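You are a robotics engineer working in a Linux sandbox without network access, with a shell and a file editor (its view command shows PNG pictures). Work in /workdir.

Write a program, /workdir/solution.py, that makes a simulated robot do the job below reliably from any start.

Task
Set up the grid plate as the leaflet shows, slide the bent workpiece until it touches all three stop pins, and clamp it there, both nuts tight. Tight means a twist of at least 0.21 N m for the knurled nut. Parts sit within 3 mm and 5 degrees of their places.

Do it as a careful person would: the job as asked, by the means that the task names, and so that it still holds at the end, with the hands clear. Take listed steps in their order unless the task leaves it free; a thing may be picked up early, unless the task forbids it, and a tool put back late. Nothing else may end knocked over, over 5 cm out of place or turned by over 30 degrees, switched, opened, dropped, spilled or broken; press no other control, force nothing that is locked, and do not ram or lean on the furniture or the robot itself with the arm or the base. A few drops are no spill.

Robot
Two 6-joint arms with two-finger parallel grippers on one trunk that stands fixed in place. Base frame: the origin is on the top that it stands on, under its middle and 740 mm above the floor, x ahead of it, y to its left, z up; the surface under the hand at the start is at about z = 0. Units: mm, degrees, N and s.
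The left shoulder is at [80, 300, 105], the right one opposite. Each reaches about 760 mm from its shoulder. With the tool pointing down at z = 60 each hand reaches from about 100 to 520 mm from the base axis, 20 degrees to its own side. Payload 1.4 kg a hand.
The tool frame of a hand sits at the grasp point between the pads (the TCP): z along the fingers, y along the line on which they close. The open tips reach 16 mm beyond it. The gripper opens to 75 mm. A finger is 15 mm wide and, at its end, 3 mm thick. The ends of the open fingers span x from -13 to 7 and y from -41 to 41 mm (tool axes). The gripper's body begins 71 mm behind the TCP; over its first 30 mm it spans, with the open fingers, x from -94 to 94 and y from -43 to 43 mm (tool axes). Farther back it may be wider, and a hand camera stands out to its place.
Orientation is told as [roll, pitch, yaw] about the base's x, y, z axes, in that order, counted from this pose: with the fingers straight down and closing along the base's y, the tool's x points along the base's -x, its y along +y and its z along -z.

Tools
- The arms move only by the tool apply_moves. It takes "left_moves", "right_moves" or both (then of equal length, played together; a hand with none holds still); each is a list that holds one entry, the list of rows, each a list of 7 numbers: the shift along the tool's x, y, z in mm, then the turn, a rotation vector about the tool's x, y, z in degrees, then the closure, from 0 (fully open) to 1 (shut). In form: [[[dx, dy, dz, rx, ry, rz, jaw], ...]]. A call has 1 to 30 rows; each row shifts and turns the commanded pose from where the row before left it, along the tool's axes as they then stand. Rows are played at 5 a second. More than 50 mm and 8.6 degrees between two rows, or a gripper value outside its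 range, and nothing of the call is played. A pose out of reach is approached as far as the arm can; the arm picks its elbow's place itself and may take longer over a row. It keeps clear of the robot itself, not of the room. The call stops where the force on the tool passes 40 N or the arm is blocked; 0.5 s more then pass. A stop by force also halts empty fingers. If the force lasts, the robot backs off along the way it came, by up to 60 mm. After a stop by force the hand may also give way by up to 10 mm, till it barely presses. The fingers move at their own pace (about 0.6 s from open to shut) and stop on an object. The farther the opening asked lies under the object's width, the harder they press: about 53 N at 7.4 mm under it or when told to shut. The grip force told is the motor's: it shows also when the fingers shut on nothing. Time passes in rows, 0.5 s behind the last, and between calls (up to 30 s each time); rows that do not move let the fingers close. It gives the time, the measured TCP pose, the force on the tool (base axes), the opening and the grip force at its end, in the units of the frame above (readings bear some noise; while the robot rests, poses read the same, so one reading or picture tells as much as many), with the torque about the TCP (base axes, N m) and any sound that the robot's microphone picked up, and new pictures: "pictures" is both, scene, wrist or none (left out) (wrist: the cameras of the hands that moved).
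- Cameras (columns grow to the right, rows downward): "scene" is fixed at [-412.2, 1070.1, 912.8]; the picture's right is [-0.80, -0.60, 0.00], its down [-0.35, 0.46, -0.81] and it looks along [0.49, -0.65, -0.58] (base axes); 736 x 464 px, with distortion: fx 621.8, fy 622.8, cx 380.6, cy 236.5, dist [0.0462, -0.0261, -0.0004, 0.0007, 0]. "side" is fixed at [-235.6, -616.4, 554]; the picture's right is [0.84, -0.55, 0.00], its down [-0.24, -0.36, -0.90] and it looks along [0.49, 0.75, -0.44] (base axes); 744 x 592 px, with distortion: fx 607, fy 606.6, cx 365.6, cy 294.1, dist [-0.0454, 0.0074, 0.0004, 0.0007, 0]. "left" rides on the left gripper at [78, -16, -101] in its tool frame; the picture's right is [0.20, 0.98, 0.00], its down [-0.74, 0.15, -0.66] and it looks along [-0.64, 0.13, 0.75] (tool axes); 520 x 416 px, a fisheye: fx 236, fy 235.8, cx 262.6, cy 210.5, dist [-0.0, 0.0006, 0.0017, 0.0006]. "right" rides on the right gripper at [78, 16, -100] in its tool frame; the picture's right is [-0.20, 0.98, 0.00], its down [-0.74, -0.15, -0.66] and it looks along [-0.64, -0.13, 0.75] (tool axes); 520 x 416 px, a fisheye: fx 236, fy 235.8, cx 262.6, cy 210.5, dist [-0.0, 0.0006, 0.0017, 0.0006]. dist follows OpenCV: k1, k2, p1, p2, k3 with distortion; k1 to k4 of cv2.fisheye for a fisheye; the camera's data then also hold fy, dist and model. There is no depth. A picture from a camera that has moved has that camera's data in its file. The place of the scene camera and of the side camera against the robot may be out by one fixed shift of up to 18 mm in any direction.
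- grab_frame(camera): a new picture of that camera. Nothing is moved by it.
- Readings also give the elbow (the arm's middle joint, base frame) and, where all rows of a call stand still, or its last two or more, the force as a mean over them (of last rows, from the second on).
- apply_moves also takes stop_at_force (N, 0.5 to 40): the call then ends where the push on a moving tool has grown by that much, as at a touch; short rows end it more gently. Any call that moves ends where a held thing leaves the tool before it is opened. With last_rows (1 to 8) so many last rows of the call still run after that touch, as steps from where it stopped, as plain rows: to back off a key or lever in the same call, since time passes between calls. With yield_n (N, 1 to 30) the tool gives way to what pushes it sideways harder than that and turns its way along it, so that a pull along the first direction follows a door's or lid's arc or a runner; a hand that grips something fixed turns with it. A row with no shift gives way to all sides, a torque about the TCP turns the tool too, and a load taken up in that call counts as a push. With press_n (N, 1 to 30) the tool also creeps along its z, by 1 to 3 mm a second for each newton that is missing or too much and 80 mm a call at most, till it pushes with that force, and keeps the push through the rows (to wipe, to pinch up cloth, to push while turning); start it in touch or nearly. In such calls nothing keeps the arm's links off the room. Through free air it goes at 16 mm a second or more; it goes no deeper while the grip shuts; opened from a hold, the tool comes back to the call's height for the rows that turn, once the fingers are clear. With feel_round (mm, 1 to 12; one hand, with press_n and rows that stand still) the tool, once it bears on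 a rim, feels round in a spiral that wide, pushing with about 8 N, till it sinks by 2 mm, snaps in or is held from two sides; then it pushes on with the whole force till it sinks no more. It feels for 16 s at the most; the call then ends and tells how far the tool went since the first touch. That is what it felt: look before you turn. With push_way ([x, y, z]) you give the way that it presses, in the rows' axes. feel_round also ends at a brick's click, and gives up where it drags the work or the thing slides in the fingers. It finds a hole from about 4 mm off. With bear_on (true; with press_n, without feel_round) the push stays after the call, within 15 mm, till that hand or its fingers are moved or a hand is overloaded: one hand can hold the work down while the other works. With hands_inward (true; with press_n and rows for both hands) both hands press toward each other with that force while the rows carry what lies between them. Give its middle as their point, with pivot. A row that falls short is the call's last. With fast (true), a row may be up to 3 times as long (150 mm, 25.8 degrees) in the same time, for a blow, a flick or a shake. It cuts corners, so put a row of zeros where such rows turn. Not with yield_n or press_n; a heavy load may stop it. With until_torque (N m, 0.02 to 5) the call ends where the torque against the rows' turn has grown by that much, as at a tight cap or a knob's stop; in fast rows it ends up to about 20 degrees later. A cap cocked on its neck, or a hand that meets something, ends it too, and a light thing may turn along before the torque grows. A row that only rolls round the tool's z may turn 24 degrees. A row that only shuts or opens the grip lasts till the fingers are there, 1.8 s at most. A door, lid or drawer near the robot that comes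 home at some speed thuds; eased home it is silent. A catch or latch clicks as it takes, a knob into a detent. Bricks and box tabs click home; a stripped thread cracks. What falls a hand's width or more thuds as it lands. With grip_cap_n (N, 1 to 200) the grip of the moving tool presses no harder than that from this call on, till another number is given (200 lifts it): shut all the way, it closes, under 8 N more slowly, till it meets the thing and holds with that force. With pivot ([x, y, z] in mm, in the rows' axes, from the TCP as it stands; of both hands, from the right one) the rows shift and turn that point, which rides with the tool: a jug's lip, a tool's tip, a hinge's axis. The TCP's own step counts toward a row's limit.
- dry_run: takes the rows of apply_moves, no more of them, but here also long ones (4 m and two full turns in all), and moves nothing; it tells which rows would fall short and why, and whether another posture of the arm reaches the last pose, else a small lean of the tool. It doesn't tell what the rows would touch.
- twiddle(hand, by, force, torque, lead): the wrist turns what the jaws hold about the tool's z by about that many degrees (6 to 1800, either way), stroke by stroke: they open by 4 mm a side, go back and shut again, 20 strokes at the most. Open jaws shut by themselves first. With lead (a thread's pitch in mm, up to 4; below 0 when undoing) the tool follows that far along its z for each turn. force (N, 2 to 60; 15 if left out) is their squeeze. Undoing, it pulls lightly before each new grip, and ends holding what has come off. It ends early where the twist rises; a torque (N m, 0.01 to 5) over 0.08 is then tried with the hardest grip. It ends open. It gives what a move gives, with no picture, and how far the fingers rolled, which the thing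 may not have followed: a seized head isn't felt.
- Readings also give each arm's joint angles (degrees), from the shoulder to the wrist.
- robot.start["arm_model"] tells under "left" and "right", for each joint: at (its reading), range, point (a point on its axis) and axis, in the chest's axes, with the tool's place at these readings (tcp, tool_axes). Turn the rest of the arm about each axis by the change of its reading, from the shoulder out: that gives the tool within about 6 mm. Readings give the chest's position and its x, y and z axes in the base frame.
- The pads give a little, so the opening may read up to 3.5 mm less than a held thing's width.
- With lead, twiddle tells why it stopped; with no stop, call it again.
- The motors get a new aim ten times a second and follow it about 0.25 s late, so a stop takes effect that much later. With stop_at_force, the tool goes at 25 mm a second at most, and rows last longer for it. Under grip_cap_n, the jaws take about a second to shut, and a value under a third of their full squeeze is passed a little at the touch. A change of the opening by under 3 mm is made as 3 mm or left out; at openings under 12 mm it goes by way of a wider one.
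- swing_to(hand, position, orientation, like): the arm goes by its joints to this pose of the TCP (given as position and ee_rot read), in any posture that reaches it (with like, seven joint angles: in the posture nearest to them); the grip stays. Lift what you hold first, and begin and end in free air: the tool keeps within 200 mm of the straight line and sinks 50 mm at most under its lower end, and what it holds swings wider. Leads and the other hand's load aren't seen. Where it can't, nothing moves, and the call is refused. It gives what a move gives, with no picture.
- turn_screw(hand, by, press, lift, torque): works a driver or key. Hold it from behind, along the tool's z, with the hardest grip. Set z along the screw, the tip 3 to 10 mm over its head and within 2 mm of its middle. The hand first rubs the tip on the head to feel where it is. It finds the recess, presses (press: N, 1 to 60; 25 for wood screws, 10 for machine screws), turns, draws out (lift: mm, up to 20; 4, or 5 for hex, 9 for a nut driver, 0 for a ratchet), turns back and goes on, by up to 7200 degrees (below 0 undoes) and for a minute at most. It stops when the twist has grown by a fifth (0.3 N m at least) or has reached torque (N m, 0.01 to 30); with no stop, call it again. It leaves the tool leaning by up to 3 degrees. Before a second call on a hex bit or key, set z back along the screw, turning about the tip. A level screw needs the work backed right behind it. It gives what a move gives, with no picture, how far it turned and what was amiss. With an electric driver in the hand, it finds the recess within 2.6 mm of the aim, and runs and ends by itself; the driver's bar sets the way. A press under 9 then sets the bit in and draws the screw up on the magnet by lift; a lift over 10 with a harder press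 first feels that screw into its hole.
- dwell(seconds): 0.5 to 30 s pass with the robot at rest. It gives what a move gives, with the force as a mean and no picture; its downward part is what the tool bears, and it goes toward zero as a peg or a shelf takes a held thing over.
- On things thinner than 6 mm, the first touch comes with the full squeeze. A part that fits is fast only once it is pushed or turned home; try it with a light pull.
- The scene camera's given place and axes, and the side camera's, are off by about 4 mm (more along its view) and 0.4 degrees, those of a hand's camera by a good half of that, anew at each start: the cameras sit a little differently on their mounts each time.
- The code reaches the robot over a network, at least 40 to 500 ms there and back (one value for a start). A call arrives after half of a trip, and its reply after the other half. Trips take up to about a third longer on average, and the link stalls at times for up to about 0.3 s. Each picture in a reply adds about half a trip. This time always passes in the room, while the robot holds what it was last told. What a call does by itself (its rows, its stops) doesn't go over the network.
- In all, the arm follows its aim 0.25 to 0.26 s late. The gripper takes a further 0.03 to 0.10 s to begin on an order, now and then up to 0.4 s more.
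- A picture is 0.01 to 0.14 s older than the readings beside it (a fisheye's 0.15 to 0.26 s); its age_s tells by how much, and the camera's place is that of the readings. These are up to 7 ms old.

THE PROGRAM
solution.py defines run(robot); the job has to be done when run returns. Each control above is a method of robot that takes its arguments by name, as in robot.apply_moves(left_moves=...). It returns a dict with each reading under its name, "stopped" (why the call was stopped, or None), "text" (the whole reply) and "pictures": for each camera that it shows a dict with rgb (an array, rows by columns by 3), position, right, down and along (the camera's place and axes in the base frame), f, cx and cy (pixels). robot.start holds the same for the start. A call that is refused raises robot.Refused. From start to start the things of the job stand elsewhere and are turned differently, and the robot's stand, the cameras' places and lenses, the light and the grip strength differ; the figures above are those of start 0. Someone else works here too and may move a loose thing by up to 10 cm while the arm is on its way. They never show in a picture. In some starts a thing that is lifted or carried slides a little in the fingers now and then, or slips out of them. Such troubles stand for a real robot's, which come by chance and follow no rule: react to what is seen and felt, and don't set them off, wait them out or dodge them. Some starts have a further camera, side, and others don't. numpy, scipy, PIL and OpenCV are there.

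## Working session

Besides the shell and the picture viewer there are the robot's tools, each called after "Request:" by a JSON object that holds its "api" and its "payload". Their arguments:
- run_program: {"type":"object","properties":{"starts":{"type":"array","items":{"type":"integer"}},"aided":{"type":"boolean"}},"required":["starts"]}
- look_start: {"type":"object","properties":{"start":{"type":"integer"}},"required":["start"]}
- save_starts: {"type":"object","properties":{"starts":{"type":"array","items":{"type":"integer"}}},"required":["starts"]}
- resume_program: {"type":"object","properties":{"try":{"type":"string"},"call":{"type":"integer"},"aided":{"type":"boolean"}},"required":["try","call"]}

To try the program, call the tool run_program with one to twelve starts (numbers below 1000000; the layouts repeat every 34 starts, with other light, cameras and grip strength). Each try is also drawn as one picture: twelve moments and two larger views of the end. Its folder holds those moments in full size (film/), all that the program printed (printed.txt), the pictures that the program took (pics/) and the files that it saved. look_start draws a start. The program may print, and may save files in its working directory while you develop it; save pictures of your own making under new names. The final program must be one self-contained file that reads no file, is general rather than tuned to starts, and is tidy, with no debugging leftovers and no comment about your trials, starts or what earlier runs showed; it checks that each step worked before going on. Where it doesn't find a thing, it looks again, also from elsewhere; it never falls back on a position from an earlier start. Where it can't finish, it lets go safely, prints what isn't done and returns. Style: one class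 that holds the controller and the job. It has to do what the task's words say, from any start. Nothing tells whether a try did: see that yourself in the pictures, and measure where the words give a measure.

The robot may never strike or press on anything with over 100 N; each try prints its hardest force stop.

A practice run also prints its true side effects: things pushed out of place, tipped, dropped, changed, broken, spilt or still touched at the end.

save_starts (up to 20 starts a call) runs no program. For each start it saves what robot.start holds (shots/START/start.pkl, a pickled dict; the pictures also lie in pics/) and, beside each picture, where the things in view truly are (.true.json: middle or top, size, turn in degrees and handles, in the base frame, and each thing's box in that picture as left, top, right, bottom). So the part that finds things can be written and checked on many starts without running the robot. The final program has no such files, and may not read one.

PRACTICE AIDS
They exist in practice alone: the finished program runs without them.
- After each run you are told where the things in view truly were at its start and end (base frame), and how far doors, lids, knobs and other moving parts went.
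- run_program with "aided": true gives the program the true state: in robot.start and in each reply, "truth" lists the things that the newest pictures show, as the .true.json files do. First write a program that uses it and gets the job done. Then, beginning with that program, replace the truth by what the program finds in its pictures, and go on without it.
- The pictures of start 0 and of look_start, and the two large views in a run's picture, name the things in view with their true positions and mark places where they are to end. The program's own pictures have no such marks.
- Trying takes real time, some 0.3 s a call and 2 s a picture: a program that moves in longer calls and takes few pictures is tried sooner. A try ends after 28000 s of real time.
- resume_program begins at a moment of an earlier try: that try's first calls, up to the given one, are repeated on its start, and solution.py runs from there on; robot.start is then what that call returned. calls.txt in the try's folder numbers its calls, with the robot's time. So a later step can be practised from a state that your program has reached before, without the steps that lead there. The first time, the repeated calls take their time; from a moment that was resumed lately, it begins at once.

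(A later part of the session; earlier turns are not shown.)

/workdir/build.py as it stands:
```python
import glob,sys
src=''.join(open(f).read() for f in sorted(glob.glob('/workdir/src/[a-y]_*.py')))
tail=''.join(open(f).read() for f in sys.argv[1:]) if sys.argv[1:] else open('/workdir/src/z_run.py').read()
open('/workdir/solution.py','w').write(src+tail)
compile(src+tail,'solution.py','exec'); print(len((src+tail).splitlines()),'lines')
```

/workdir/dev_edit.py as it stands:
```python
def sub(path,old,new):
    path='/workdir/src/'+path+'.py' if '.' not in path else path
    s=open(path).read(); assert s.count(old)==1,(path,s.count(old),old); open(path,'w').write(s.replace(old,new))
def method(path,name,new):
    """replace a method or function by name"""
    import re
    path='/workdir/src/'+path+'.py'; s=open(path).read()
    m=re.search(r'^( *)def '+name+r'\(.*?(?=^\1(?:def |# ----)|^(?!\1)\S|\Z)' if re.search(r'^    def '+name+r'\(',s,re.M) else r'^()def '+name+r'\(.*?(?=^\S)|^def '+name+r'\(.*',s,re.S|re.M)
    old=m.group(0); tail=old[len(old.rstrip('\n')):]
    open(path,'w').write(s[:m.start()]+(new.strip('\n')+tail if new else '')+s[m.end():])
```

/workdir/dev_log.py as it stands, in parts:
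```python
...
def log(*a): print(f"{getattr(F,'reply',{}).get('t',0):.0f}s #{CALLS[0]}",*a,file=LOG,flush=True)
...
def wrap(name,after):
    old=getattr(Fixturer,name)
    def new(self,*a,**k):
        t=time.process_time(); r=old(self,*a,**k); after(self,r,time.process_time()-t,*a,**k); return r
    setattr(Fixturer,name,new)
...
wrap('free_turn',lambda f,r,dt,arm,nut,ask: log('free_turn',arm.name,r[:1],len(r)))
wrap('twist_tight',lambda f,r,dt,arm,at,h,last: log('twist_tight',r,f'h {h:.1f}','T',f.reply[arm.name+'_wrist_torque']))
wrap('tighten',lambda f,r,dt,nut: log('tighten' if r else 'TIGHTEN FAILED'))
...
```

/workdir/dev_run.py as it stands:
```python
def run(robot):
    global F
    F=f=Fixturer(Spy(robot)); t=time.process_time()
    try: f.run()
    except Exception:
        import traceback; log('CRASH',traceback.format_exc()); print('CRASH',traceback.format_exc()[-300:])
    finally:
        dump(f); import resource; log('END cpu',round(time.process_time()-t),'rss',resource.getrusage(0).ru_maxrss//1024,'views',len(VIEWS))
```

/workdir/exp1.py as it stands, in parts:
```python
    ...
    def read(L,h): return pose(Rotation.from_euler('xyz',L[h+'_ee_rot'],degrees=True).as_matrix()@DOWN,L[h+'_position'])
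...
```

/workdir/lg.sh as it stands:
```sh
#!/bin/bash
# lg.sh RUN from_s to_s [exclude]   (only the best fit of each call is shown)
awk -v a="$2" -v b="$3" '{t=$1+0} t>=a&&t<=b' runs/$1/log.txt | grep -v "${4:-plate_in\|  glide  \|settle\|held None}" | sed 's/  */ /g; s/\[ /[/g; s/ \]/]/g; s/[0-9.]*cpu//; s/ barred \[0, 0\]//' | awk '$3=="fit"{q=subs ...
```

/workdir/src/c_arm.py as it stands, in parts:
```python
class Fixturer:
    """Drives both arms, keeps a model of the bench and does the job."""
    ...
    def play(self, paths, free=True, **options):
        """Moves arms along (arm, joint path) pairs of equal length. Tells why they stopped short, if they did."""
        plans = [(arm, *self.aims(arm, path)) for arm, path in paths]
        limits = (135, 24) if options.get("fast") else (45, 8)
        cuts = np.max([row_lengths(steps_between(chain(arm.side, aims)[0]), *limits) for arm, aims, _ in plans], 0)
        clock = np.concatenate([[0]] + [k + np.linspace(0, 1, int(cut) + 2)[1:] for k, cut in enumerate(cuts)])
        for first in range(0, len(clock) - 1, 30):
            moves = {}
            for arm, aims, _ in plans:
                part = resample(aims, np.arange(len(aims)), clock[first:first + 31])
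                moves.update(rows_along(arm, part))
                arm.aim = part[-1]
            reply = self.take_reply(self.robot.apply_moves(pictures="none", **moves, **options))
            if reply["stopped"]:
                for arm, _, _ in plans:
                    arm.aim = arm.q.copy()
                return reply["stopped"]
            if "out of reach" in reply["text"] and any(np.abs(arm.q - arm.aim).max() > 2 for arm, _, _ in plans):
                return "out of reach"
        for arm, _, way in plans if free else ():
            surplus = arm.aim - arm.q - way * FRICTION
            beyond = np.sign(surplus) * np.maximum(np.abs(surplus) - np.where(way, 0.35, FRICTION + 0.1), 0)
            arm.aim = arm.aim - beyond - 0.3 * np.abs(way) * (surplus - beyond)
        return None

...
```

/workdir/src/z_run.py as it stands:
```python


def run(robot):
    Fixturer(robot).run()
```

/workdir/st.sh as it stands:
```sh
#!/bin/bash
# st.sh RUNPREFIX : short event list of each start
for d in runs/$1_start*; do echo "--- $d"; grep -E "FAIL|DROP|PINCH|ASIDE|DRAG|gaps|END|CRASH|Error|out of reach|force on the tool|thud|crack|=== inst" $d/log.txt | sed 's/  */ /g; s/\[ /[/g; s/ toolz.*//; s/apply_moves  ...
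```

```bash
cd /workdir && W=260 ./lg.sh 034_start15 415 440 | head -40; echo; W=260 ./lg.sh 034_start109 430 445 | head -30; echo; W=260 ./lg.sh 034_start18 445 460 | head -30
```

```text
420s #202 grasp True w 1.7 [0.7 44. 29.5]
423s #203 plan workpiece held right cost 0.3 stop D3 [287.5 -127.1 37.] axis [0. 0. 1.] toolz [-0. 0. -1.] q [39. 18. 8. -26. 1. 51.] skew 0 barred [0, 5] 
423s #204 apply_moves | right joints allow a turn about the tool's z of: [170.0, -70.0] stopped in row 6 (right hand): the held thing left the tool; the commanded pose is now the measured one
425s #204 GO FAILED right [38.8 16.8 -4. -12.4 1.1 51.5] [-2.5 30.6 -21.4 -14.9 0. 44.1]
428s #206 fit v49 workpiece q=0.41 [1.1 -0.6 -1.1 2.5 -1. -1.2 0.] at [443.5 -311.5 109.4]
428s #206 PUT FAILED D3 grip [0.7 44. 29.5]
433s #208 DROPPED [477.2 -351. 185.5]
435s #210 recognise [50] workpiece 0.77 [464.5 -383.3 1.] t0 y-150 
438s #212 identify [51] workpiece 0.98 [462.7 -384.4 1.4] t0 y-147 | workpiece 0.68 [461.7 -395.5 2.5] t1 y32 
438s #212 plan workpiece right cost 9.6 stop None [462.7 -384.4 0.4] axis [-0. 0. 1.] toolz [0. -0. -1.] q [-12. 49. -31. -17. -1. 44.] skew 0 barred [0, 5] 

434s #196 grasp True w 1.6 [-1.6 44. 27.4]
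434s #197 apply_moves | right joints allow a turn about the tool's z of: [100.0, -150.0] stopped in row 7 (right hand): the held thing left the tool; the commanded pose is now the measured one
436s #197 glide stopped in row 7 (right hand): the held thing left the tool; the commanded pose is now the measured one [1.9 -1.7 1.] F [0.2 -1.5 -2.3] w 0.0
440s #199 DROPPED [233.5 -387.9 108.3]
442s #201 recognise [50] workpiece 0.80 [260. -359.8 1.] t0 y135 
444s #203 identify [51] workpiece 1.00 [260.9 -361.6 1.3] t0 y136 | workpiece 0.65 [254.6 -369.9 2.1] t1 y-44 
444s #204 plan workpiece right cost 4.9 stop None [260.9 -361.6 0.3] axis [0. 0. 1.] toolz [-0. -0. -1.] q [-30. -1. 40. -38. -1. -14.] skew 0 barred [0, 5] 

446s #222 grasp True w 14.9 [5.2 0. 38.8]
447s #223 plan pin held right cost 0.2 stop E4 [347. -159.2 8.] axis [0. 0. 1.] toolz [0.2 0.1 -1.] q [26. 11. 22. -45. -2. -11.] skew 0 
447s #224 apply_moves | right joints allow a turn about the tool's z of: [110.0, -130.0] stopped in row 20 (right hand): the held thing left the tool; the commanded pose is now the measured one
452s #224 GO FAILED right [25.9 9.5 16.6 -38.6 -2. -11.1] [26. 9.7 17. -38.9 -2. -11.]
454s #226 fit v53 pin q=0.22 [-2.8 0.3 0. -2. -3.5 0.8 -0.1] at [348.1 -158.7 72.8]
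454s #226 PUT FAILED E4 grip [5.2 0. 38.8]
458s #228 DROPPED [335.9 -162. 147.9]
460s #230 recognise [54] pin 0.43 [371.9 -138.9 37.3] t115 y-165 
```

```bash
cd /workdir && cat > tmp/e23.py <<'EOF'
from dev_edit import *
sub('c_arm','''            if reply["stopped"]:
                for arm, _, _ in plans:
                    arm.aim = arm.q.copy()
                return reply["stopped"]
            if "out of reach" in reply["text"] and any(np.abs(arm.q - arm.aim).max() > 2 for arm, _, _ in plans):
                return "out of reach"
''','''            short = "out of reach" in reply["text"] and any(np.abs(arm.q - arm.aim).max() > 2 for arm, _, _ in plans)
            if reply["stopped"] or short:
                for arm, _, _ in plans:
                    arm.aim = arm.q.copy()
                return reply["stopped"] or "out of reach"
''')
EOF
PYTHONPATH=. python tmp/e23.py && python build.py dev_log.py dev_run.py
```

```text
2199 lines
```

Request:
{"api": "run_program", "payload": {"starts": [34,53,21,22,27,28]}}

```text
start 34: the program ran to its end; ended at 1106 s after 499 calls; force stops 0; side effects: none; picture: runs/035_start34/film.png
truly, at the start (base frame, mm): rest pad middle [460.0, 477.0, 15.0], turned -156.0 degrees; rest pad middle [392.0, 191.0, 15.0], turned 142.0 degrees; rest pad middle [393.0, 279.0, 15.0], turned 138.0 degrees; stop pin middle [277.0, 598.0, 28.0], turned -51.0 degrees; stop pin middle [181.0, 339.0, 28.0], turned 46.0 degrees; stop pin middle [431.0, 413.0, 28.0], turned 0.0 degrees; bent steel workpiece middle [395.0, -64.0, 17.0], turned -92.0 degrees; spacer sleeve middle [84.0, 55.0, 9.0], turned -154.0 degrees; clamp strap middle [328.0, -189.0, 5.0], turned 97.0 degrees; spacer sleeve middle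 [101.0, 182.0, 9.0], turned 32.0 degrees; clamp strap middle [177.0, -117.0, 5.0], turned 48.0 degrees; knurled nut middle [303.0, -60.0, 9.0], turned 98.0 degrees; knurled nut middle [56.0, 130.0, 9.0], turned 21.0 degrees; leaflet middle [571.0, 192.0, 133.0], turned -94.0 degrees; parts bin middle [590.0, -320.0, 63.0], turned -87.0 degrees; rubber mallet middle [630.0, 620.0, 29.0], turned -82.0 degrees
truly, at the end (base frame, mm): rest pad middle [220.0, 180.0, 23.0], turned 159.0 degrees; rest pad middle [260.0, 220.0, 23.0], turned 143.0 degrees; rest pad middle [260.0, 140.0, 23.0], turned 93.0 degrees; stop pin middle [260.0, 261.0, 36.0], turned -169.0 degrees; stop pin middle [301.0, 140.0, 36.0], turned -79.0 degrees; stop pin middle [301.0, 220.0, 36.0], turned -29.0 degrees; bent steel workpiece middle [248.0, 183.0, 54.0], turned -90.0 degrees; spacer sleeve middle [180.0, 140.0, 31.0], turned -124.0 degrees; clamp strap middle [196.0, 139.0, 44.0], turned -90.0 degrees; spacer sleeve middle [180.0, 221.0, 31.0], turned -27.0 degrees; clamp strap middle [197.0, 221.0, 44.0], turned -90.0 degrees; knurled nut middle [180.0, 140.0, 58.0], turned 32.0 degrees; knurled nut middle [180.0, 220.0, 58.0], turned 56.0 degrees
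The workpiece is clamped against its three pins and both nuts are tight.

start 53: the program ran to its end; ended at 1135 s after 596 calls; force stops 0; side effects: none; picture: runs/035_start53/film.png
truly, at the start (base frame, mm): rest pad middle [270.0, 120.0, 23.0], turned 124.0 degrees; rest pad middle [133.0, 387.0, 15.0], turned 147.0 degrees; rest pad middle [144.0, 83.0, 15.0], turned -62.0 degrees; stop pin middle [475.0, 229.0, 28.0], turned 92.0 degrees; stop pin middle [98.0, 112.0, 28.0], turned -145.0 degrees; stop pin middle [188.0, 454.0, 28.0], turned -88.0 degrees; bent steel workpiece middle [380.0, -177.0, 17.0], turned -173.0 degrees; spacer sleeve middle [198.0, -213.0, 9.0], turned -110.0 degrees; clamp strap middle [110.0, -165.0, 5.0], turned 137.0 degrees; spacer sleeve middle [266.0, -137.0, 9.0], turned -84.0 degrees; clamp strap middle [353.0, -308.0, 5.0], turned 134.0 degrees; knurled nut middle [151.0, -300.0, 9.0], turned 123.0 degrees; knurled nut middle [281.0, -282.0, 9.0], turned -172.0 degrees; parts bin middle [640.0, -420.0, 63.0], turned -87.0 degrees; rubber mallet middle [680.0, 520.0, 29.0], turned -82.0 degrees; leaflet middle [617.0, 16.0, 133.0], turned -88.0 degrees
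truly, at the end (base frame, mm): rest pad middle [310.0, 120.0, 23.0], turned 138.0 degrees; rest pad middle [310.0, 40.0, 23.0], turned -168.0 degrees; rest pad middle [270.0, 80.0, 23.0], turned -33.0 degrees; stop pin middle [310.0, 161.0, 36.0], turned 16.0 degrees; stop pin middle [351.0, 40.0, 36.0], turned -101.0 degrees; stop pin middle [351.0, 120.0, 36.0], turned -165.0 degrees; bent steel workpiece middle [298.0, 83.0, 54.0], turned -90.0 degrees; spacer sleeve middle [231.0, 120.0, 31.0], turned 39.0 degrees; clamp strap middle [246.0, 120.0, 44.0], turned -89.0 degrees; spacer sleeve middle [230.0, 41.0, 31.0], turned 21.0 degrees; clamp strap middle [246.0, 40.0, 44.0], turned -89.0 degrees; knurled nut middle [230.0, 40.0, 58.0], turned 179.0 degrees; knurled nut middle [230.0, 120.0, 58.0], turned 141.0 degrees
The workpiece is clamped against its three pins and both nuts are tight.

start 21: the program ran to its end; ended at 939 s after 460 calls; force stops 0; side effects: none; picture: runs/035_start21/film.png
truly, at the start (base frame, mm): rest pad middle [340.0, 425.0, 15.0], turned 42.0 degrees; rest pad middle [404.0, 206.0, 15.0], turned -53.0 degrees; rest pad middle [222.0, 146.0, 15.0], turned -115.0 degrees; stop pin middle [117.0, 160.0, 28.0], turned 49.0 degrees; stop pin middle [490.0, 149.0, 28.0], turned 157.0 degrees; stop pin middle [388.0, 145.0, 28.0], turned 144.0 degrees; bent steel workpiece middle [345.0, -322.0, 17.0], turned -101.0 degrees; spacer sleeve middle [421.0, -474.0, 9.0], turned -16.0 degrees; clamp strap middle [259.0, -459.0, 5.0], turned 14.0 degrees; spacer sleeve middle [162.0, -124.0, 9.0], turned -82.0 degrees; clamp strap middle [217.0, -322.0, 5.0], turned -62.0 degrees; knurled nut middle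 [459.0, -44.0, 9.0], turned -122.0 degrees; knurled nut middle [491.0, -237.0, 9.0], turned 16.0 degrees; rubber mallet middle [680.0, 420.0, 29.0], turned -82.0 degrees; parts bin middle [640.0, -520.0, 63.0], turned -87.0 degrees; leaflet middle [640.0, 30.0, 133.0], turned -90.0 degrees
truly, at the end (base frame, mm): rest pad middle [270.0, -20.0, 23.0], turned -98.0 degrees; rest pad middle [310.0, 20.0, 23.0], turned -100.0 degrees; stop pin middle [351.0, -60.0, 36.0], turned -10.0 degrees; stop pin middle [310.0, 60.0, 36.0], turned 112.0 degrees; stop pin middle [351.0, 20.0, 36.0], turned 145.0 degrees; bent steel workpiece middle [298.0, -18.0, 54.0], turned -90.0 degrees; spacer sleeve middle [230.0, -60.0, 31.0], turned 43.0 degrees; clamp strap middle [247.0, 21.0, 44.0], turned -89.0 degrees; spacer sleeve middle [229.0, 20.0, 31.0], turned -180.0 degrees; clamp strap middle [247.0, -60.0, 44.0], turned -90.0 degrees; knurled nut middle [230.0, -60.0, 58.0], turned -65.0 degrees; knurled nut middle [230.0, 20.0, 58.0], turned 9.0 degrees
The workpiece is clamped against its three pins and both nuts are tight.

start 22: the program ran to its end; ended at 1047 s after 501 calls; force stops 0; side effects: none; picture: runs/035_start22/film.png
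truly, at the start (base frame, mm): rest pad middle [148.0, 246.0, 15.0], turned 1.0 degrees; rest pad middle [149.0, 336.0, 15.0], turned 45.0 degrees; rest pad middle [438.0, 7.0, 15.0], turned -152.0 degrees; stop pin middle [338.0, 240.0, 28.0], turned -118.0 degrees; stop pin middle [222.0, 330.0, 28.0], turned 142.0 degrees; stop pin middle [159.0, 128.0, 28.0], turned -130.0 degrees; bent steel workpiece middle [512.0, -350.0, 17.0], turned -148.0 degrees; spacer sleeve middle [397.0, -453.0, 9.0], turned 107.0 degrees; clamp strap middle [47.0, -438.0, 5.0], turned -30.0 degrees; spacer sleeve middle [443.0, -106.0, 9.0], turned 107.0 degrees; clamp strap middle [138.0, -445.0, 5.0], turned 177.0 degrees; knurled nut middle [258.0, -312.0, 9.0], turned -69.0 degrees; knurled nut middle [48.0, -153.0, 9.0], turned -80.0 degrees; rubber mallet middle [630.0, 370.0, 29.0], turned -82.0 degrees; leaflet middle [580.0, -44.0, 133.0], turned -91.0 degrees; parts bin middle [590.0, -570.0, 63.0], turned -87.0 degrees
truly, at the end (base frame, mm): rest pad middle [260.0, -110.0, 23.0], turned 76.0 degrees; rest pad middle [220.0, -70.0, 23.0], turned 45.0 degrees; rest pad middle [260.0, -30.0, 23.0], turned -167.0 degrees; stop pin middle [260.0, 10.0, 36.0], turned -164.0 degrees; stop pin middle [301.0, -110.0, 36.0], turned -99.0 degrees; stop pin middle [301.0, -30.0, 36.0], turned -101.0 degrees; bent steel workpiece middle [248.0, -68.0, 54.0], turned -90.0 degrees; spacer sleeve middle [180.0, -110.0, 31.0], turned 75.0 degrees; clamp strap middle [197.0, -109.0, 44.0], turned -90.0 degrees; spacer sleeve middle [179.0, -30.0, 31.0], turned 122.0 degrees; clamp strap middle [197.0, -30.0, 44.0], turned -91.0 degrees; knurled nut middle [180.0, -110.0, 58.0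], turned -87.0 degrees; knurled nut middle [180.0, -30.0, 58.0], turned -164.0 degrees; parts bin middle [590.0, -570.0, 63.0], turned -87.0 degrees
The workpiece is clamped against its three pins and both nuts are tight.

start 27: the program ran to its end; ended at 1151 s after 523 calls; force stops 0; side effects: none; picture: runs/035_start27/film.png
truly, at the start (base frame, mm): rest pad middle [138.0, 208.0, 15.0], turned -180.0 degrees; rest pad middle [543.0, 168.0, 15.0], turned 20.0 degrees; rest pad middle [180.0, 137.0, 15.0], turned 92.0 degrees; stop pin middle [393.0, 214.0, 28.0], turned -122.0 degrees; stop pin middle [465.0, 55.0, 28.0], turned -173.0 degrees; stop pin middle [483.0, 119.0, 28.0], turned 15.0 degrees; bent steel workpiece middle [369.0, -405.0, 17.0], turned 10.0 degrees; spacer sleeve middle [371.0, -498.0, 9.0], turned 25.0 degrees; clamp strap middle [155.0, -220.0, 5.0], turned 37.0 degrees; spacer sleeve middle [113.0, -83.0, 9.0], turned -80.0 degrees; clamp strap middle [238.0, -343.0, 5.0], turned 119.0 degrees; knurled nut middle [403.0, -238.0, 9.0], turned -139.0 degrees; knurled nut middle [100.0, 57.0, 9.0], turned 25.0 degrees; leaflet middle [607.0, -102.0, 133.0], turned -91.0 degrees; rubber mallet middle [680.0, 420.0, 29.0], turned -82.0 degrees; parts bin middle [640.0, -520.0, 63.0], turned -87.0 degrees
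truly, at the end (base frame, mm): rest pad middle [310.0, -60.0, 23.0], turned -75.0 degrees; rest pad middle [270.0, -20.0, 23.0], turned -10.0 degrees; rest pad middle [310.0, 20.0, 23.0], turned 107.0 degrees; stop pin middle [351.0, -60.0, 36.0], turned -151.0 degrees; stop pin middle [351.0, 20.0, 36.0], turned -170.0 degrees; stop pin middle [310.0, 60.0, 36.0], turned -26.0 degrees; bent steel workpiece middle [298.0, -18.0, 54.0], turned -90.0 degrees; spacer sleeve middle [230.0, -60.0, 31.0], turned 55.0 degrees; clamp strap middle [246.0, 21.0, 44.0], turned -90.0 degrees; spacer sleeve middle [230.0, 20.0, 31.0], turned -155.0 degrees; clamp strap middle [246.0, -60.0, 44.0], turned -89.0 degrees; knurled nut middle [230.0, -60.0, 58.0], turned -173.0 degrees; knurled nut middle [230.0, 20.0, 58.0], turned -87.0 degrees
The workpiece is clamped against its three pins and both nuts are tight.

start 28: the program ran to its end; ended at 1306 s after 537 calls; force stops 0; side effects: none; picture: runs/035_start28/film.png
truly, at the start (base frame, mm): rest pad middle [260.0, 365.0, 15.0], turned 59.0 degrees; rest pad middle [234.0, 587.0, 15.0], turned 123.0 degrees; rest pad middle [479.0, 266.0, 15.0], turned 38.0 degrees; stop pin middle [327.0, 588.0, 28.0], turned 23.0 degrees; stop pin middle [148.0, 436.0, 28.0], turned 93.0 degrees; stop pin middle [435.0, 367.0, 28.0], turned 103.0 degrees; bent steel workpiece middle [448.0, -121.0, 17.0], turned 60.0 degrees; spacer sleeve middle [170.0, 344.0, 9.0], turned -120.0 degrees; clamp strap middle [320.0, -209.0, 5.0], turned 57.0 degrees; spacer sleeve middle [338.0, -275.0, 9.0], turned 173.0 degrees; clamp strap middle [277.0, -124.0, 5.0], turned 158.0 degrees; knurled nut middle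 [79.0, -72.0, 9.0], turned -96.0 degrees; knurled nut middle [146.0, 231.0, 9.0], turned -54.0 degrees; leaflet middle [630.0, 218.0, 133.0], turned -98.0 degrees; parts bin middle [640.0, -320.0, 63.0], turned -87.0 degrees; rubber mallet middle [680.0, 620.0, 29.0], turned -82.0 degrees
truly, at the end (base frame, mm): rest pad middle [310.0, 140.0, 23.0], turned 119.0 degrees; rest pad middle [310.0, 220.0, 23.0], turned 49.0 degrees; stop pin middle [351.0, 140.0, 36.0], turned -56.0 degrees; stop pin middle [351.0, 220.0, 36.0], turned -42.0 degrees; stop pin middle [310.0, 261.0, 36.0], turned 30.0 degrees; bent steel workpiece middle [298.0, 183.0, 54.0], turned -90.0 degrees; spacer sleeve middle [230.0, 220.0, 31.0], turned 149.0 degrees; clamp strap middle [246.0, 219.0, 44.0], turned -90.0 degrees; spacer sleeve middle [230.0, 139.0, 31.0], turned -156.0 degrees; clamp strap middle [246.0, 140.0, 44.0], turned -90.0 degrees; knurled nut middle [230.0, 140.0, 58.0], turned -11.0 degrees; knurled nut middle [230.0, 220.0, 58.0], turned -79.0 degrees
The workpiece is clamped against its three pins and both nuts are tight.
```

```bash
cd /workdir; grep -h "twist_tight" runs/035_*/log.txt runs/034_*/log.txt | cut -c1-120; N=14 ./st.sh 035 | cut -c1-220
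```

```text
748s #391 twist_tight True h 0.0 T [-0.02, 0.05, -0.09]
913s #442 twist_tight True h 0.0 T [0.11, 0.04, -0.13]
925s #453 twist_tight True h 0.0 T [-0.22, 0.09, -0.19]
852s #427 twist_tight True h 0.0 T [-0.06, 0.13, -0.18]
1008s #475 twist_tight False h 0.7 T [0.02, -0.21, -0.09]
1019s #483 twist_tight True h 0.0 T [-0.45, 0.0, -0.16]
1032s #494 twist_tight True h 0.0 T [-0.31, 0.09, -0.15]
940s #454 twist_tight True h 0.0 T [-0.28, 0.16, -0.19]
1120s #505 twist_tight True h 0.0 T [-0.52, 0.37, -0.21]
1135s #516 twist_tight True h 0.0 T [-0.17, -0.02, -0.25]
1085s #466 twist_tight True h 0.0 T [0.05, -0.11, -0.15]
1276s #517 twist_tight True h 0.0 T [0.1, 0.22, -0.2]
1294s #531 twist_tight True h 0.0 T [0.03, 0.05, -0.13]
887s #426 twist_tight True h 0.2 T [-0.05, 0.1, 0.02]
1078s #478 twist_tight True h 0.0 T [0.11, 0.11, -0.08]
1096s #493 twist_tight True h 0.0 T [0.09, 0.19, -0.12]
937s #526 twist_tight True h 0.0 T [0.11, 0.05, -0.08]
1111s #578 twist_tight True h 0.0 T [0.19, 0.19, -0.18]
1125s #590 twist_tight True h 0.0 T [-0.04, -0.24, -0.1]
938s #431 twist_tight True h 0.0 T [-0.1, 0.02, -0.1]
1118s #484 twist_tight True h 0.0 T [-0.08, -0.07, -0.15]
1133s #495 twist_tight True h 0.0 T [-0.1, 0.0, -0.29]
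1048s #542 twist_tight True h 0.0 T [0.04, -0.05, -0.09]
1222s #595 twist_tight True h 0.0 T [-0.27, -0.39, -0.14]
1236s #608 twist_tight True h 0.0 T [-0.13, 0.01, -0.13]
1084s #531 twist_tight True h 0.0 T [0.02, -0.01, -0.22]
1260s #582 twist_tight True h 0.0 T [0.16, -0.09, -0.12]
1274s #593 twist_tight True h 0.0 T [0.05, 0.04, -0.18]
1101s #568 twist_tight True h 0.0 T [-0.15, 0.0, -0.21]
1280s #619 twist_tight True h 0.0 T [-0.01, -0.08, -0.13]
1292s #630 twist_tight True h 0.0 T [-0.12, 0.07, -0.18]
800s #411 twist_tight True h 0.0 T [-0.06, 0.15, -0.14]
981s #465 twist_tight True h 0.0 T [0.02, 0.01, -0.07]
996s #479 twist_tight True h 0.0 T [0.03, 0.1, -0.11]
--- runs/035_start21
[162s pad C3] [198s pad E3] [237s pad D2] [264s pin B3] [292s pin C4] [333s pin E4] [364s workpiece D3] 
390s #219 gaps 50 [-0.24, -1.14, -1.01] [429s sleeve C1] [462s sleeve E1] [498s strap C1] [530s strap E1] [557s nut C1] [583s nut E1] 
586s #338 gaps 77 [-0.04, -0.92, -0.65] 
930s #458 gaps 84 [-0.18, -0.9, -0.55] 
939s #460 END cpu 69 rss 518 views 85 
--- runs/035_start22
[171s pad C3] [204s pad E3] 
211s #92 GO FAILED left [54.7 13.1 33.9 -8.6 3.6 45.4] [54.6 12.3 32.3 -7.8 3.6 45.3] [254s pad D2] [287s pin B3] [314s pin C4] [359s pin E4] [403s workpiece D3] 
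433s #223 gaps 53 [-0.02, -1.29, -1.04] [475s sleeve C1] [511s sleeve E1] [551s strap C1] 
558s #295 right hand out of reach, approached as far as the arm can: row 4 (row 4: the arm would meet the robo [600s strap E1] 
603s #317 GO FAILED right [98.9 -25.8 47.9 -24.3 13.1 80.9] [94.8 -26. 45.6 -24.1 3.9 84.9] [646s nut C1] [676s nut E1] 
679s #377 gaps 81 [0.06, -1.19, -1.0] 
1038s #499 gaps 88 [-0.17, -1.1, -0.84] 
1047s #501 END cpu 85 rss 509 views 89 
--- runs/035_start27
[169s pad C3] [213s pad E3] [248s pad D2] [277s pin B3] [306s pin C4] [340s pin E4] [413s workpiece D3] 
445s #215 gaps 53 [-0.2, -0.97, -0.51] [480s sleeve C1] [520s sleeve E1] [602s strap C1] [650s strap E1] [697s nut C1] [737s nut E1] 
740s #404 gaps 80 [-0.12, -0.78, -0.52] 
1141s #521 gaps 87 [-0.19, -0.95, -0.57] 
1151s #523 END cpu 80 rss 511 views 88 
--- runs/035_start28
[184s pad C3] [217s pad E3] [355s pad D2] [390s pin B3] [427s pin C4] [465s pin E4] [558s workpiece D3] 
589s #254 gaps 59 [-0.88, -0.65, -1.16] [634s sleeve C1] [674s sleeve E1] [760s strap C1] [805s strap E1] [841s nut C1] [889s nut E1] 
892s #417 gaps 88 [-0.76, -0.53, -1.07] 
1301s #536 gaps 95 [-0.67, -0.15, -0.65] 
1306s #537 END cpu 86 rss 489 views 96 
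--- runs/035_start34
[169s pad C3] [195s pad E3] [230s pad D2] [263s pin B3] [291s pin C4] [328s pin E4] [367s workpiece D3] 
408s #208 gaps 50 [-0.99, -0.92, -1.39] 
408s #209 left hand out of reach, approached as far as the arm can: row 14 (row 14: the arm would meet the rob [446s sleeve C1] [480s sleeve E1] [566s strap C1] [608s strap E1] [650s nut C1] [694s nut E1] 
697s #371 gaps 80 [-1.26, -0.47, -0.81] 
1102s #498 gaps 87 [-0.98, -0.42, -0.7] 
1106s #499 END cpu 83 rss 493 views 88 
--- runs/035_start53
[166s pad C3] [205s pad E3] [234s pad D2] [264s pin B3] [294s pin C4] [325s pin E4] [359s workpiece D3] 
398s #245 gaps 51 [-0.6, -1.02, -1.34] [442s sleeve C1] [478s sleeve E1] [524s strap C1] [561s strap E1] 
636s #387 SEAT FAILED nut 10 lean 1 (-0.1,-1.2>-2.8) (0.6,-0.9>-2.8) (-0.2,-1.5>-2.3) (1.1,2.5>3.9) (-4.3,-0.5 
636s #387 PUT FAILED C1 grip [-0.1 -0.4 22.1] [656s nut C1] [738s nut E1] 
748s #468 gaps 85 [-0.78, -0.97, -1.24] 
1131s #595 gaps 92 [-0.84, -0.84, -0.97] 
1135s #596 END cpu 84 rss 508 views 93 
```

```bash
cd /workdir && python - <<'EOF'
s=open('dev_log.py').read()
s=s.replace("""wrap('twist_tight',lambda f,r,dt,arm,at,h,last: log('twist_tight',r,f'h {h:.1f}','T',f.reply[arm.name+'_wrist_torque']))""",
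"""TW=[]
wrap('play',lambda f,r,dt,paths,*a,**k: TW.append((paths[0][0].q[5]-paths[0][0].aim[5],f.reply[paths[0][0].name+'_wrist_torque'][2])))
_tt=Fixturer.twist_tight
def twist_tight(f,arm,at,h,last):
    del TW[:-1]; r=_tt(f,arm,at,h,last); log('twist_tight',r,f'h {h:.1f}',' '.join(f'{a:.1f}/{b:.2f}' for a,b in TW)); return r
Fixturer.twist_tight=twist_tight""")
open('dev_log.py','w').write(s)
EOF
grep -n "TIGHT_LAG\|LEAST_LAG" src/*.py | head -3; python build.py dev_log.py dev_run.py; W=250 ./lg.sh 035_start53 590 660 | grep -v "glide\|settle" | head -40
```

```text
src/b_vjob.py:10:# The last joint is a spring: trailing its aim by TIGHT_LAG it twists with about 0.45 N m, by LEAST_LAG with 0.3 N m.
src/b_vjob.py:11:TIGHT_LAG, LEAST_LAG = 3.5, 2.5
src/h_job.py:187:            if lags[-1] > TIGHT_LAG:
2204 lines
636s #387 SEAT FAILED nut 10 lean 1 (-0.1,-1.2>-2.8) (0.6,-0.9>-2.8) (-0.2,-1.5>-2.3) (1.1,2.5>3.9) (-4.3,-0.5>3.7) (2.7,-2.0>-2.8) (0.1,0.3>-2.5) (-3.8,-1.2>3.4) (4.8,-0.4>3.1) (-5.1,1.5>3.0)
636s #387 PUT FAILED C1 grip [-0.1 -0.4 22.1]
636s #387 plan nut held right cost 3.3 stop C1 [228.7 120.3 49.] axis [0. 0. 1.] toolz [-0. 0. -1.] q [64. 40. -27. -13. 1. -94.] skew 0 barred [36, 0] 
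645s #390 fit v74 nut q=0.78 [2.5 0. 0.1 0. 4.3 -0.2 -0.3] at [227.2 121.8 88.7]
653s #397 SEAT nut 1 lean 2 (0.6,0.3>-6.0)
653s #397 put C1 grip [-0.6 -0.5 22.3]
656s #400 fit v75 nut q=0.90 [0.2 -0. 0.4 -0.4 -0. -0. 0.1] at [227.7 121.7 67.7]
656s #400 offset 75 [0.1 0.2 0.4 0. -0.4 -0.]
656s #400 sits nut
656s #400 === installed nut C1
```

Request:
{"api": "run_program", "payload": {"starts": [63,31,32,33,143,60]}}

```text
start 63: the program ran to its end; ended at 1159 s after 500 calls; force stops 0; side effects: none; picture: runs/036_start63/film.png
truly, at the start (base frame, mm): rest pad middle [411.0, 327.0, 15.0], turned 173.0 degrees; rest pad middle [464.0, 23.0, 13.0], turned -90.0 degrees; rest pad middle [124.0, -30.0, 15.0], turned 19.0 degrees; stop pin middle [80.0, 153.0, 8.0], turned 6.0 degrees; stop pin middle [452.0, 213.0, 28.0], turned 99.0 degrees; stop pin middle [161.0, 203.0, 28.0], turned 106.0 degrees; bent steel workpiece middle [339.0, -268.0, 17.0], turned -92.0 degrees; spacer sleeve middle [244.0, -398.0, 9.0], turned -114.0 degrees; clamp strap middle [380.0, -419.0, 5.0], turned -67.0 degrees; spacer sleeve middle [445.0, -69.0, 9.0], turned -55.0 degrees; clamp strap middle [181.0, -242.0, 5.0], turned -110.0 degrees; knurled nut middle [186.0, -300.0, 9.0], turned -107.0 degrees; knurled nut middle [82.0, -93.0, 9.0], turned 154.0 degrees; leaflet middle [594.0, -64.0, 133.0], turned -84.0 degrees; rubber mallet middle [680.0, 420.0, 29.0], turned -82.0 degrees; parts bin middle [640.0, -520.0, 63.0], turned -87.0 degrees
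truly, at the end (base frame, mm): rest pad middle [310.0, -60.0, 23.0], turned 113.0 degrees; rest pad middle [270.0, -20.0, 23.0], turned 139.0 degrees; rest pad middle [310.0, 20.0, 23.0], turned 50.0 degrees; stop pin middle [350.0, -60.0, 36.0], turned -50.0 degrees; stop pin middle [310.0, 60.0, 36.0], turned 55.0 degrees; stop pin middle [350.0, 20.0, 36.0], turned 48.0 degrees; bent steel workpiece middle [297.0, -18.0, 54.0], turned -89.0 degrees; spacer sleeve middle [231.0, -60.0, 31.0], turned -83.0 degrees; clamp strap middle [247.0, -60.0, 44.0], turned -91.0 degrees; spacer sleeve middle [230.0, 21.0, 31.0], turned -70.0 degrees; clamp strap middle [246.0, 21.0, 44.0], turned -91.0 degrees; knurled nut middle [230.0, 20.0, 58.0], turned -24.0 degrees; knurled nut middle [230.0, -60.0, 58.0], turned 76.0 degrees
The workpiece is clamped against its three pins and both nuts are tight.

start 31: the program ran to its end; ended at 1481 s after 860 calls; force stops 0; side effects: none; picture: runs/036_start31/film.png
truly, at the start (base frame, mm): rest pad middle [143.0, 235.0, 15.0], turned 92.0 degrees; rest pad middle [428.0, 476.0, 15.0], turned -6.0 degrees; rest pad middle [468.0, 363.0, 15.0], turned 45.0 degrees; stop pin middle [472.0, 189.0, 28.0], turned -132.0 degrees; stop pin middle [481.0, 411.0, 28.0], turned -129.0 degrees; stop pin middle [147.0, 349.0, 28.0], turned -173.0 degrees; bent steel workpiece middle [485.0, -134.0, 17.0], turned 7.0 degrees; spacer sleeve middle [154.0, -109.0, 9.0], turned -6.0 degrees; clamp strap middle [239.0, -34.0, 5.0], turned -152.0 degrees; spacer sleeve middle [173.0, -11.0, 9.0], turned -99.0 degrees; clamp strap middle [305.0, -136.0, 5.0], turned -103.0 degrees; knurled nut middle [105.0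, 180.0, 9.0], turned 90.0 degrees; knurled nut middle [334.0, -212.0, 9.0], turned 66.0 degrees; leaflet middle [620.0, 191.0, 133.0], turned -91.0 degrees; parts bin middle [640.0, -320.0, 63.0], turned -87.0 degrees; rubber mallet middle [680.0, 620.0, 29.0], turned -82.0 degrees
truly, at the end (base frame, mm): rest pad middle [270.0, 180.0, 23.0], turned -103.0 degrees; rest pad middle [310.0, 140.0, 23.0], turned -66.0 degrees; rest pad middle [310.0, 220.0, 23.0], turned 120.0 degrees; stop pin middle [310.0, 260.0, 36.0], turned -175.0 degrees; stop pin middle [351.0, 220.0, 36.0], turned -159.0 degrees; stop pin middle [350.0, 140.0, 36.0], turned -179.0 degrees; bent steel workpiece middle [298.0, 183.0, 54.0], turned -90.0 degrees; spacer sleeve middle [229.0, 140.0, 31.0], turned 28.0 degrees; clamp strap middle [246.0, 140.0, 44.0], turned -90.0 degrees; spacer sleeve middle [230.0, 221.0, 31.0], turned -39.0 degrees; clamp strap middle [246.0, 221.0, 44.0], turned -89.0 degrees; knurled nut middle [230.0, 140.0, 58.0], turned 84.0 degrees; knurled nut middle [230.0, 220.0, 58.0], turned 165.0 degrees
The workpiece is clamped against its three pins and both nuts are tight.

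start 32: the program ran to its end; ended at 1299 s after 648 calls; force stops 0; side effects: none; picture: runs/036_start32/film.png
truly, at the start (base frame, mm): rest pad middle [382.0, 713.0, 15.0], turned -146.0 degrees; rest pad middle [194.0, 631.0, 15.0], turned 177.0 degrees; rest pad middle [234.0, 525.0, 15.0], turned 68.0 degrees; stop pin middle [476.0, 490.0, 28.0], turned -124.0 degrees; stop pin middle [123.0, 463.0, 28.0], turned 4.0 degrees; stop pin middle [125.0, 368.0, 28.0], turned -31.0 degrees; bent steel workpiece middle [404.0, -96.0, 17.0], turned 94.0 degrees; spacer sleeve middle [271.0, -161.0, 9.0], turned -60.0 degrees; clamp strap middle [226.0, -6.0, 5.0], turned 26.0 degrees; spacer sleeve middle [83.0, 33.0, 9.0], turned 142.0 degrees; clamp strap middle [100.0, 143.0, 5.0], turned 74.0 degrees; knurled nut middle [165.0, 264.0, 9.0], turned -151.0 degrees; knurled nut middle [103.0, -132.0, 9.0], turned -79.0 degrees; leaflet middle [619.0, 272.0, 133.0], turned -85.0 degrees; parts bin middle [640.0, -220.0, 63.0], turned -87.0 degrees
truly, at the end (base frame, mm): rest pad middle [270.0, 280.0, 23.0], turned 126.0 degrees; rest pad middle [310.0, 320.0, 23.0], turned 103.0 degrees; rest pad middle [310.0, 240.0, 23.0], turned 53.0 degrees; stop pin middle [310.0, 361.0, 36.0], turned -101.0 degrees; stop pin middle [350.0, 320.0, 36.0], turned -72.0 degrees; stop pin middle [351.0, 240.0, 36.0], turned -13.0 degrees; bent steel workpiece middle [298.0, 283.0, 54.0], turned -90.0 degrees; spacer sleeve middle [230.0, 240.0, 31.0], turned -106.0 degrees; clamp strap middle [247.0, 321.0, 44.0], turned -87.0 degrees; spacer sleeve middle [230.0, 321.0, 31.0], turned 127.0 degrees; clamp strap middle [247.0, 241.0, 44.0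], turned -89.0 degrees; knurled nut middle [230.0, 320.0, 58.0], turned 156.0 degrees; knurled nut middle [230.0, 240.0, 58.0], turned -114.0 degrees
The workpiece is clamped against its three pins and both nuts are tight.

start 33: the program ran to its end; ended at 1193 s after 532 calls; force stops 0; side effects: none; picture: runs/036_start33/film.png
truly, at the start (base frame, mm): rest pad middle [395.0, 534.0, 15.0], turned 170.0 degrees; rest pad middle [399.0, 745.0, 15.0], turned -53.0 degrees; rest pad middle [445.0, 476.0, 15.0], turned -22.0 degrees; stop pin middle [155.0, 429.0, 28.0], turned -153.0 degrees; stop pin middle [427.0, 270.0, 28.0], turned 103.0 degrees; stop pin middle [120.0, 479.0, 28.0], turned -120.0 degrees; bent steel workpiece middle [411.0, -2.0, 17.0], turned -102.0 degrees; spacer sleeve middle [76.0, 149.0, 9.0], turned 6.0 degrees; clamp strap middle [268.0, -72.0, 5.0], turned 180.0 degrees; spacer sleeve middle [533.0, -25.0, 9.0], turned -54.0 degrees; clamp strap middle [192.0, -191.0, 5.0], turned -30.0 degrees; knurled nut middle [351.0, -183.0, 9.0], turned 115.0 degrees; knurled nut middle [168.0, 7.0, 9.0], turned 36.0 degrees; leaflet middle [618.0, 257.0, 133.0], turned -84.0 degrees; parts bin middle [640.0, -220.0, 63.0], turned -87.0 degrees
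truly, at the end (base frame, mm): rest pad middle [310.0, 320.0, 23.0], turned 170.0 degrees; rest pad middle [270.0, 280.0, 23.0], turned -128.0 degrees; rest pad middle [310.0, 240.0, 23.0], turned -52.0 degrees; stop pin middle [351.0, 320.0, 36.0], turned 85.0 degrees; stop pin middle [350.0, 240.0, 36.0], turned 144.0 degrees; stop pin middle [310.0, 361.0, 36.0], turned -135.0 degrees; bent steel workpiece middle [298.0, 283.0, 54.0], turned -90.0 degrees; spacer sleeve middle [230.0, 239.0, 31.0], turned 81.0 degrees; clamp strap middle [246.0, 319.0, 44.0], turned -90.0 degrees; spacer sleeve middle [231.0, 320.0, 31.0], turned -69.0 degrees; clamp strap middle [246.0, 241.0, 44.0], turned -90.0 degrees; knurled nut middle [230.0, 320.0, 58.0], turned -165.0 degrees; knurled nut middle [230.0, 240.0, 58.0], turned 87.0 degrees
The workpiece is clamped against its three pins and both nuts are tight.

start 143: the program ran to its end; ended at 923 s after 382 calls; force stops 0; side effects: none; picture: runs/036_start143/film.png
truly, at the start (base frame, mm): rest pad middle [413.0, 243.0, 15.0], turned 163.0 degrees; rest pad middle [58.0, -68.0, 15.0], turned 149.0 degrees; rest pad middle [348.0, 420.0, 15.0], turned 0.0 degrees; stop pin middle [161.0, 112.0, 28.0], turned -40.0 degrees; stop pin middle [431.0, -71.0, 28.0], turned 74.0 degrees; stop pin middle [429.0, 86.0, 28.0], turned 124.0 degrees; bent steel workpiece middle [264.0, -356.0, 17.0], turned 135.0 degrees; spacer sleeve middle [134.0, 58.0, 9.0], turned 165.0 degrees; clamp strap middle [456.0, -389.0, 5.0], turned -12.0 degrees; spacer sleeve middle [145.0, -492.0, 9.0], turned 159.0 degrees; clamp strap middle [-20.0, -212.0, 5.0], turned 59.0 degrees; knurled nut middle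 [118.0, -149.0, 9.0], turned -124.0 degrees; knurled nut middle [57.0, -458.0, 9.0], turned 180.0 degrees; leaflet middle [590.0, -119.0, 133.0], turned -91.0 degrees; rubber mallet middle [630.0, 370.0, 29.0], turned -82.0 degrees; parts bin middle [590.0, -570.0, 63.0], turned -87.0 degrees
truly, at the end (base frame, mm): rest pad middle [220.0, -70.0, 23.0], turned -27.0 degrees; rest pad middle [260.0, -110.0, 23.0], turned 179.0 degrees; rest pad middle [260.0, -30.0, 23.0], turned 176.0 degrees; stop pin middle [301.0, -110.0, 36.0], turned -84.0 degrees; stop pin middle [260.0, 11.0, 36.0], turned 103.0 degrees; stop pin middle [301.0, -30.0, 36.0], turned 124.0 degrees; bent steel workpiece middle [248.0, -67.0, 54.0], turned -90.0 degrees; spacer sleeve middle [180.0, -110.0, 31.0], turned 15.0 degrees; clamp strap middle [196.0, -29.0, 44.0], turned -90.0 degrees; spacer sleeve middle [180.0, -30.0, 31.0], turned -142.0 degrees; clamp strap middle [69.0, -216.0, 5.0], turned 62.0 degrees; knurled nut middle [118.0, -149.0, 9.0], turned -124.0 degrees; knurled nut middle [57.0, -458.0, 9.0], turned 180.0 degrees; parts bin middle [590.0, -570.0, 63.0], turned -87.0 degrees
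Not done: no loose strap was found. Not in place: strap at E1, nut at C1, nut at E1. The workpiece is not clamped.

start 60: the program ran to its end; ended at 1067 s after 475 calls; force stops 0; side effects: none; picture: runs/036_start60/film.png
truly, at the start (base frame, mm): rest pad middle [167.0, 149.0, 15.0], turned 28.0 degrees; rest pad middle [245.0, 353.0, 15.0], turned -173.0 degrees; rest pad middle [467.0, 332.0, 15.0], turned -85.0 degrees; stop pin middle [483.0, 287.0, 28.0], turned 114.0 degrees; stop pin middle [126.0, 48.0, 28.0], turned 47.0 degrees; stop pin middle [188.0, 483.0, 28.0], turned 17.0 degrees; bent steel workpiece middle [481.0, -268.0, 17.0], turned 11.0 degrees; spacer sleeve middle [435.0, -109.0, 9.0], turned -142.0 degrees; clamp strap middle [236.0, -103.0, 5.0], turned 55.0 degrees; spacer sleeve middle [147.0, -5.0, 9.0], turned -28.0 degrees; clamp strap middle [265.0, -321.0, 5.0], turned 154.0 degrees; knurled nut middle [157.0, -137.0, 9.0], turned -176.0 degrees; knurled nut middle [256.0, -227.0, 9.0], turned 162.0 degrees; parts bin middle [640.0, -420.0, 63.0], turned -87.0 degrees; rubber mallet middle [680.0, 520.0, 29.0], turned -82.0 degrees; leaflet middle [634.0, 36.0, 133.0], turned -95.0 degrees
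truly, at the end (base frame, mm): rest pad middle [310.0, 120.0, 23.0], turned 44.0 degrees; rest pad middle [310.0, 40.0, 23.0], turned 143.0 degrees; rest pad middle [270.0, 80.0, 23.0], turned 141.0 degrees; stop pin middle [310.0, 161.0, 36.0], turned 57.0 degrees; stop pin middle [350.0, 40.0, 36.0], turned 92.0 degrees; stop pin middle [350.0, 120.0, 36.0], turned -73.0 degrees; bent steel workpiece middle [297.0, 83.0, 54.0], turned -90.0 degrees; spacer sleeve middle [231.0, 40.0, 31.0], turned -128.0 degrees; clamp strap middle [246.0, 40.0, 44.0], turned -90.0 degrees; spacer sleeve middle [230.0, 119.0, 31.0], turned 47.0 degrees; clamp strap middle [246.0, 121.0, 44.0], turned -90.0 degrees; knurled nut middle [230.0, 120.0, 58.0], turned 133.0 degrees; knurled nut middle [230.0, 40.0, 58.0], turned 127.0 degrees
The workpiece is clamped against its three pins and both nuts are tight.
```

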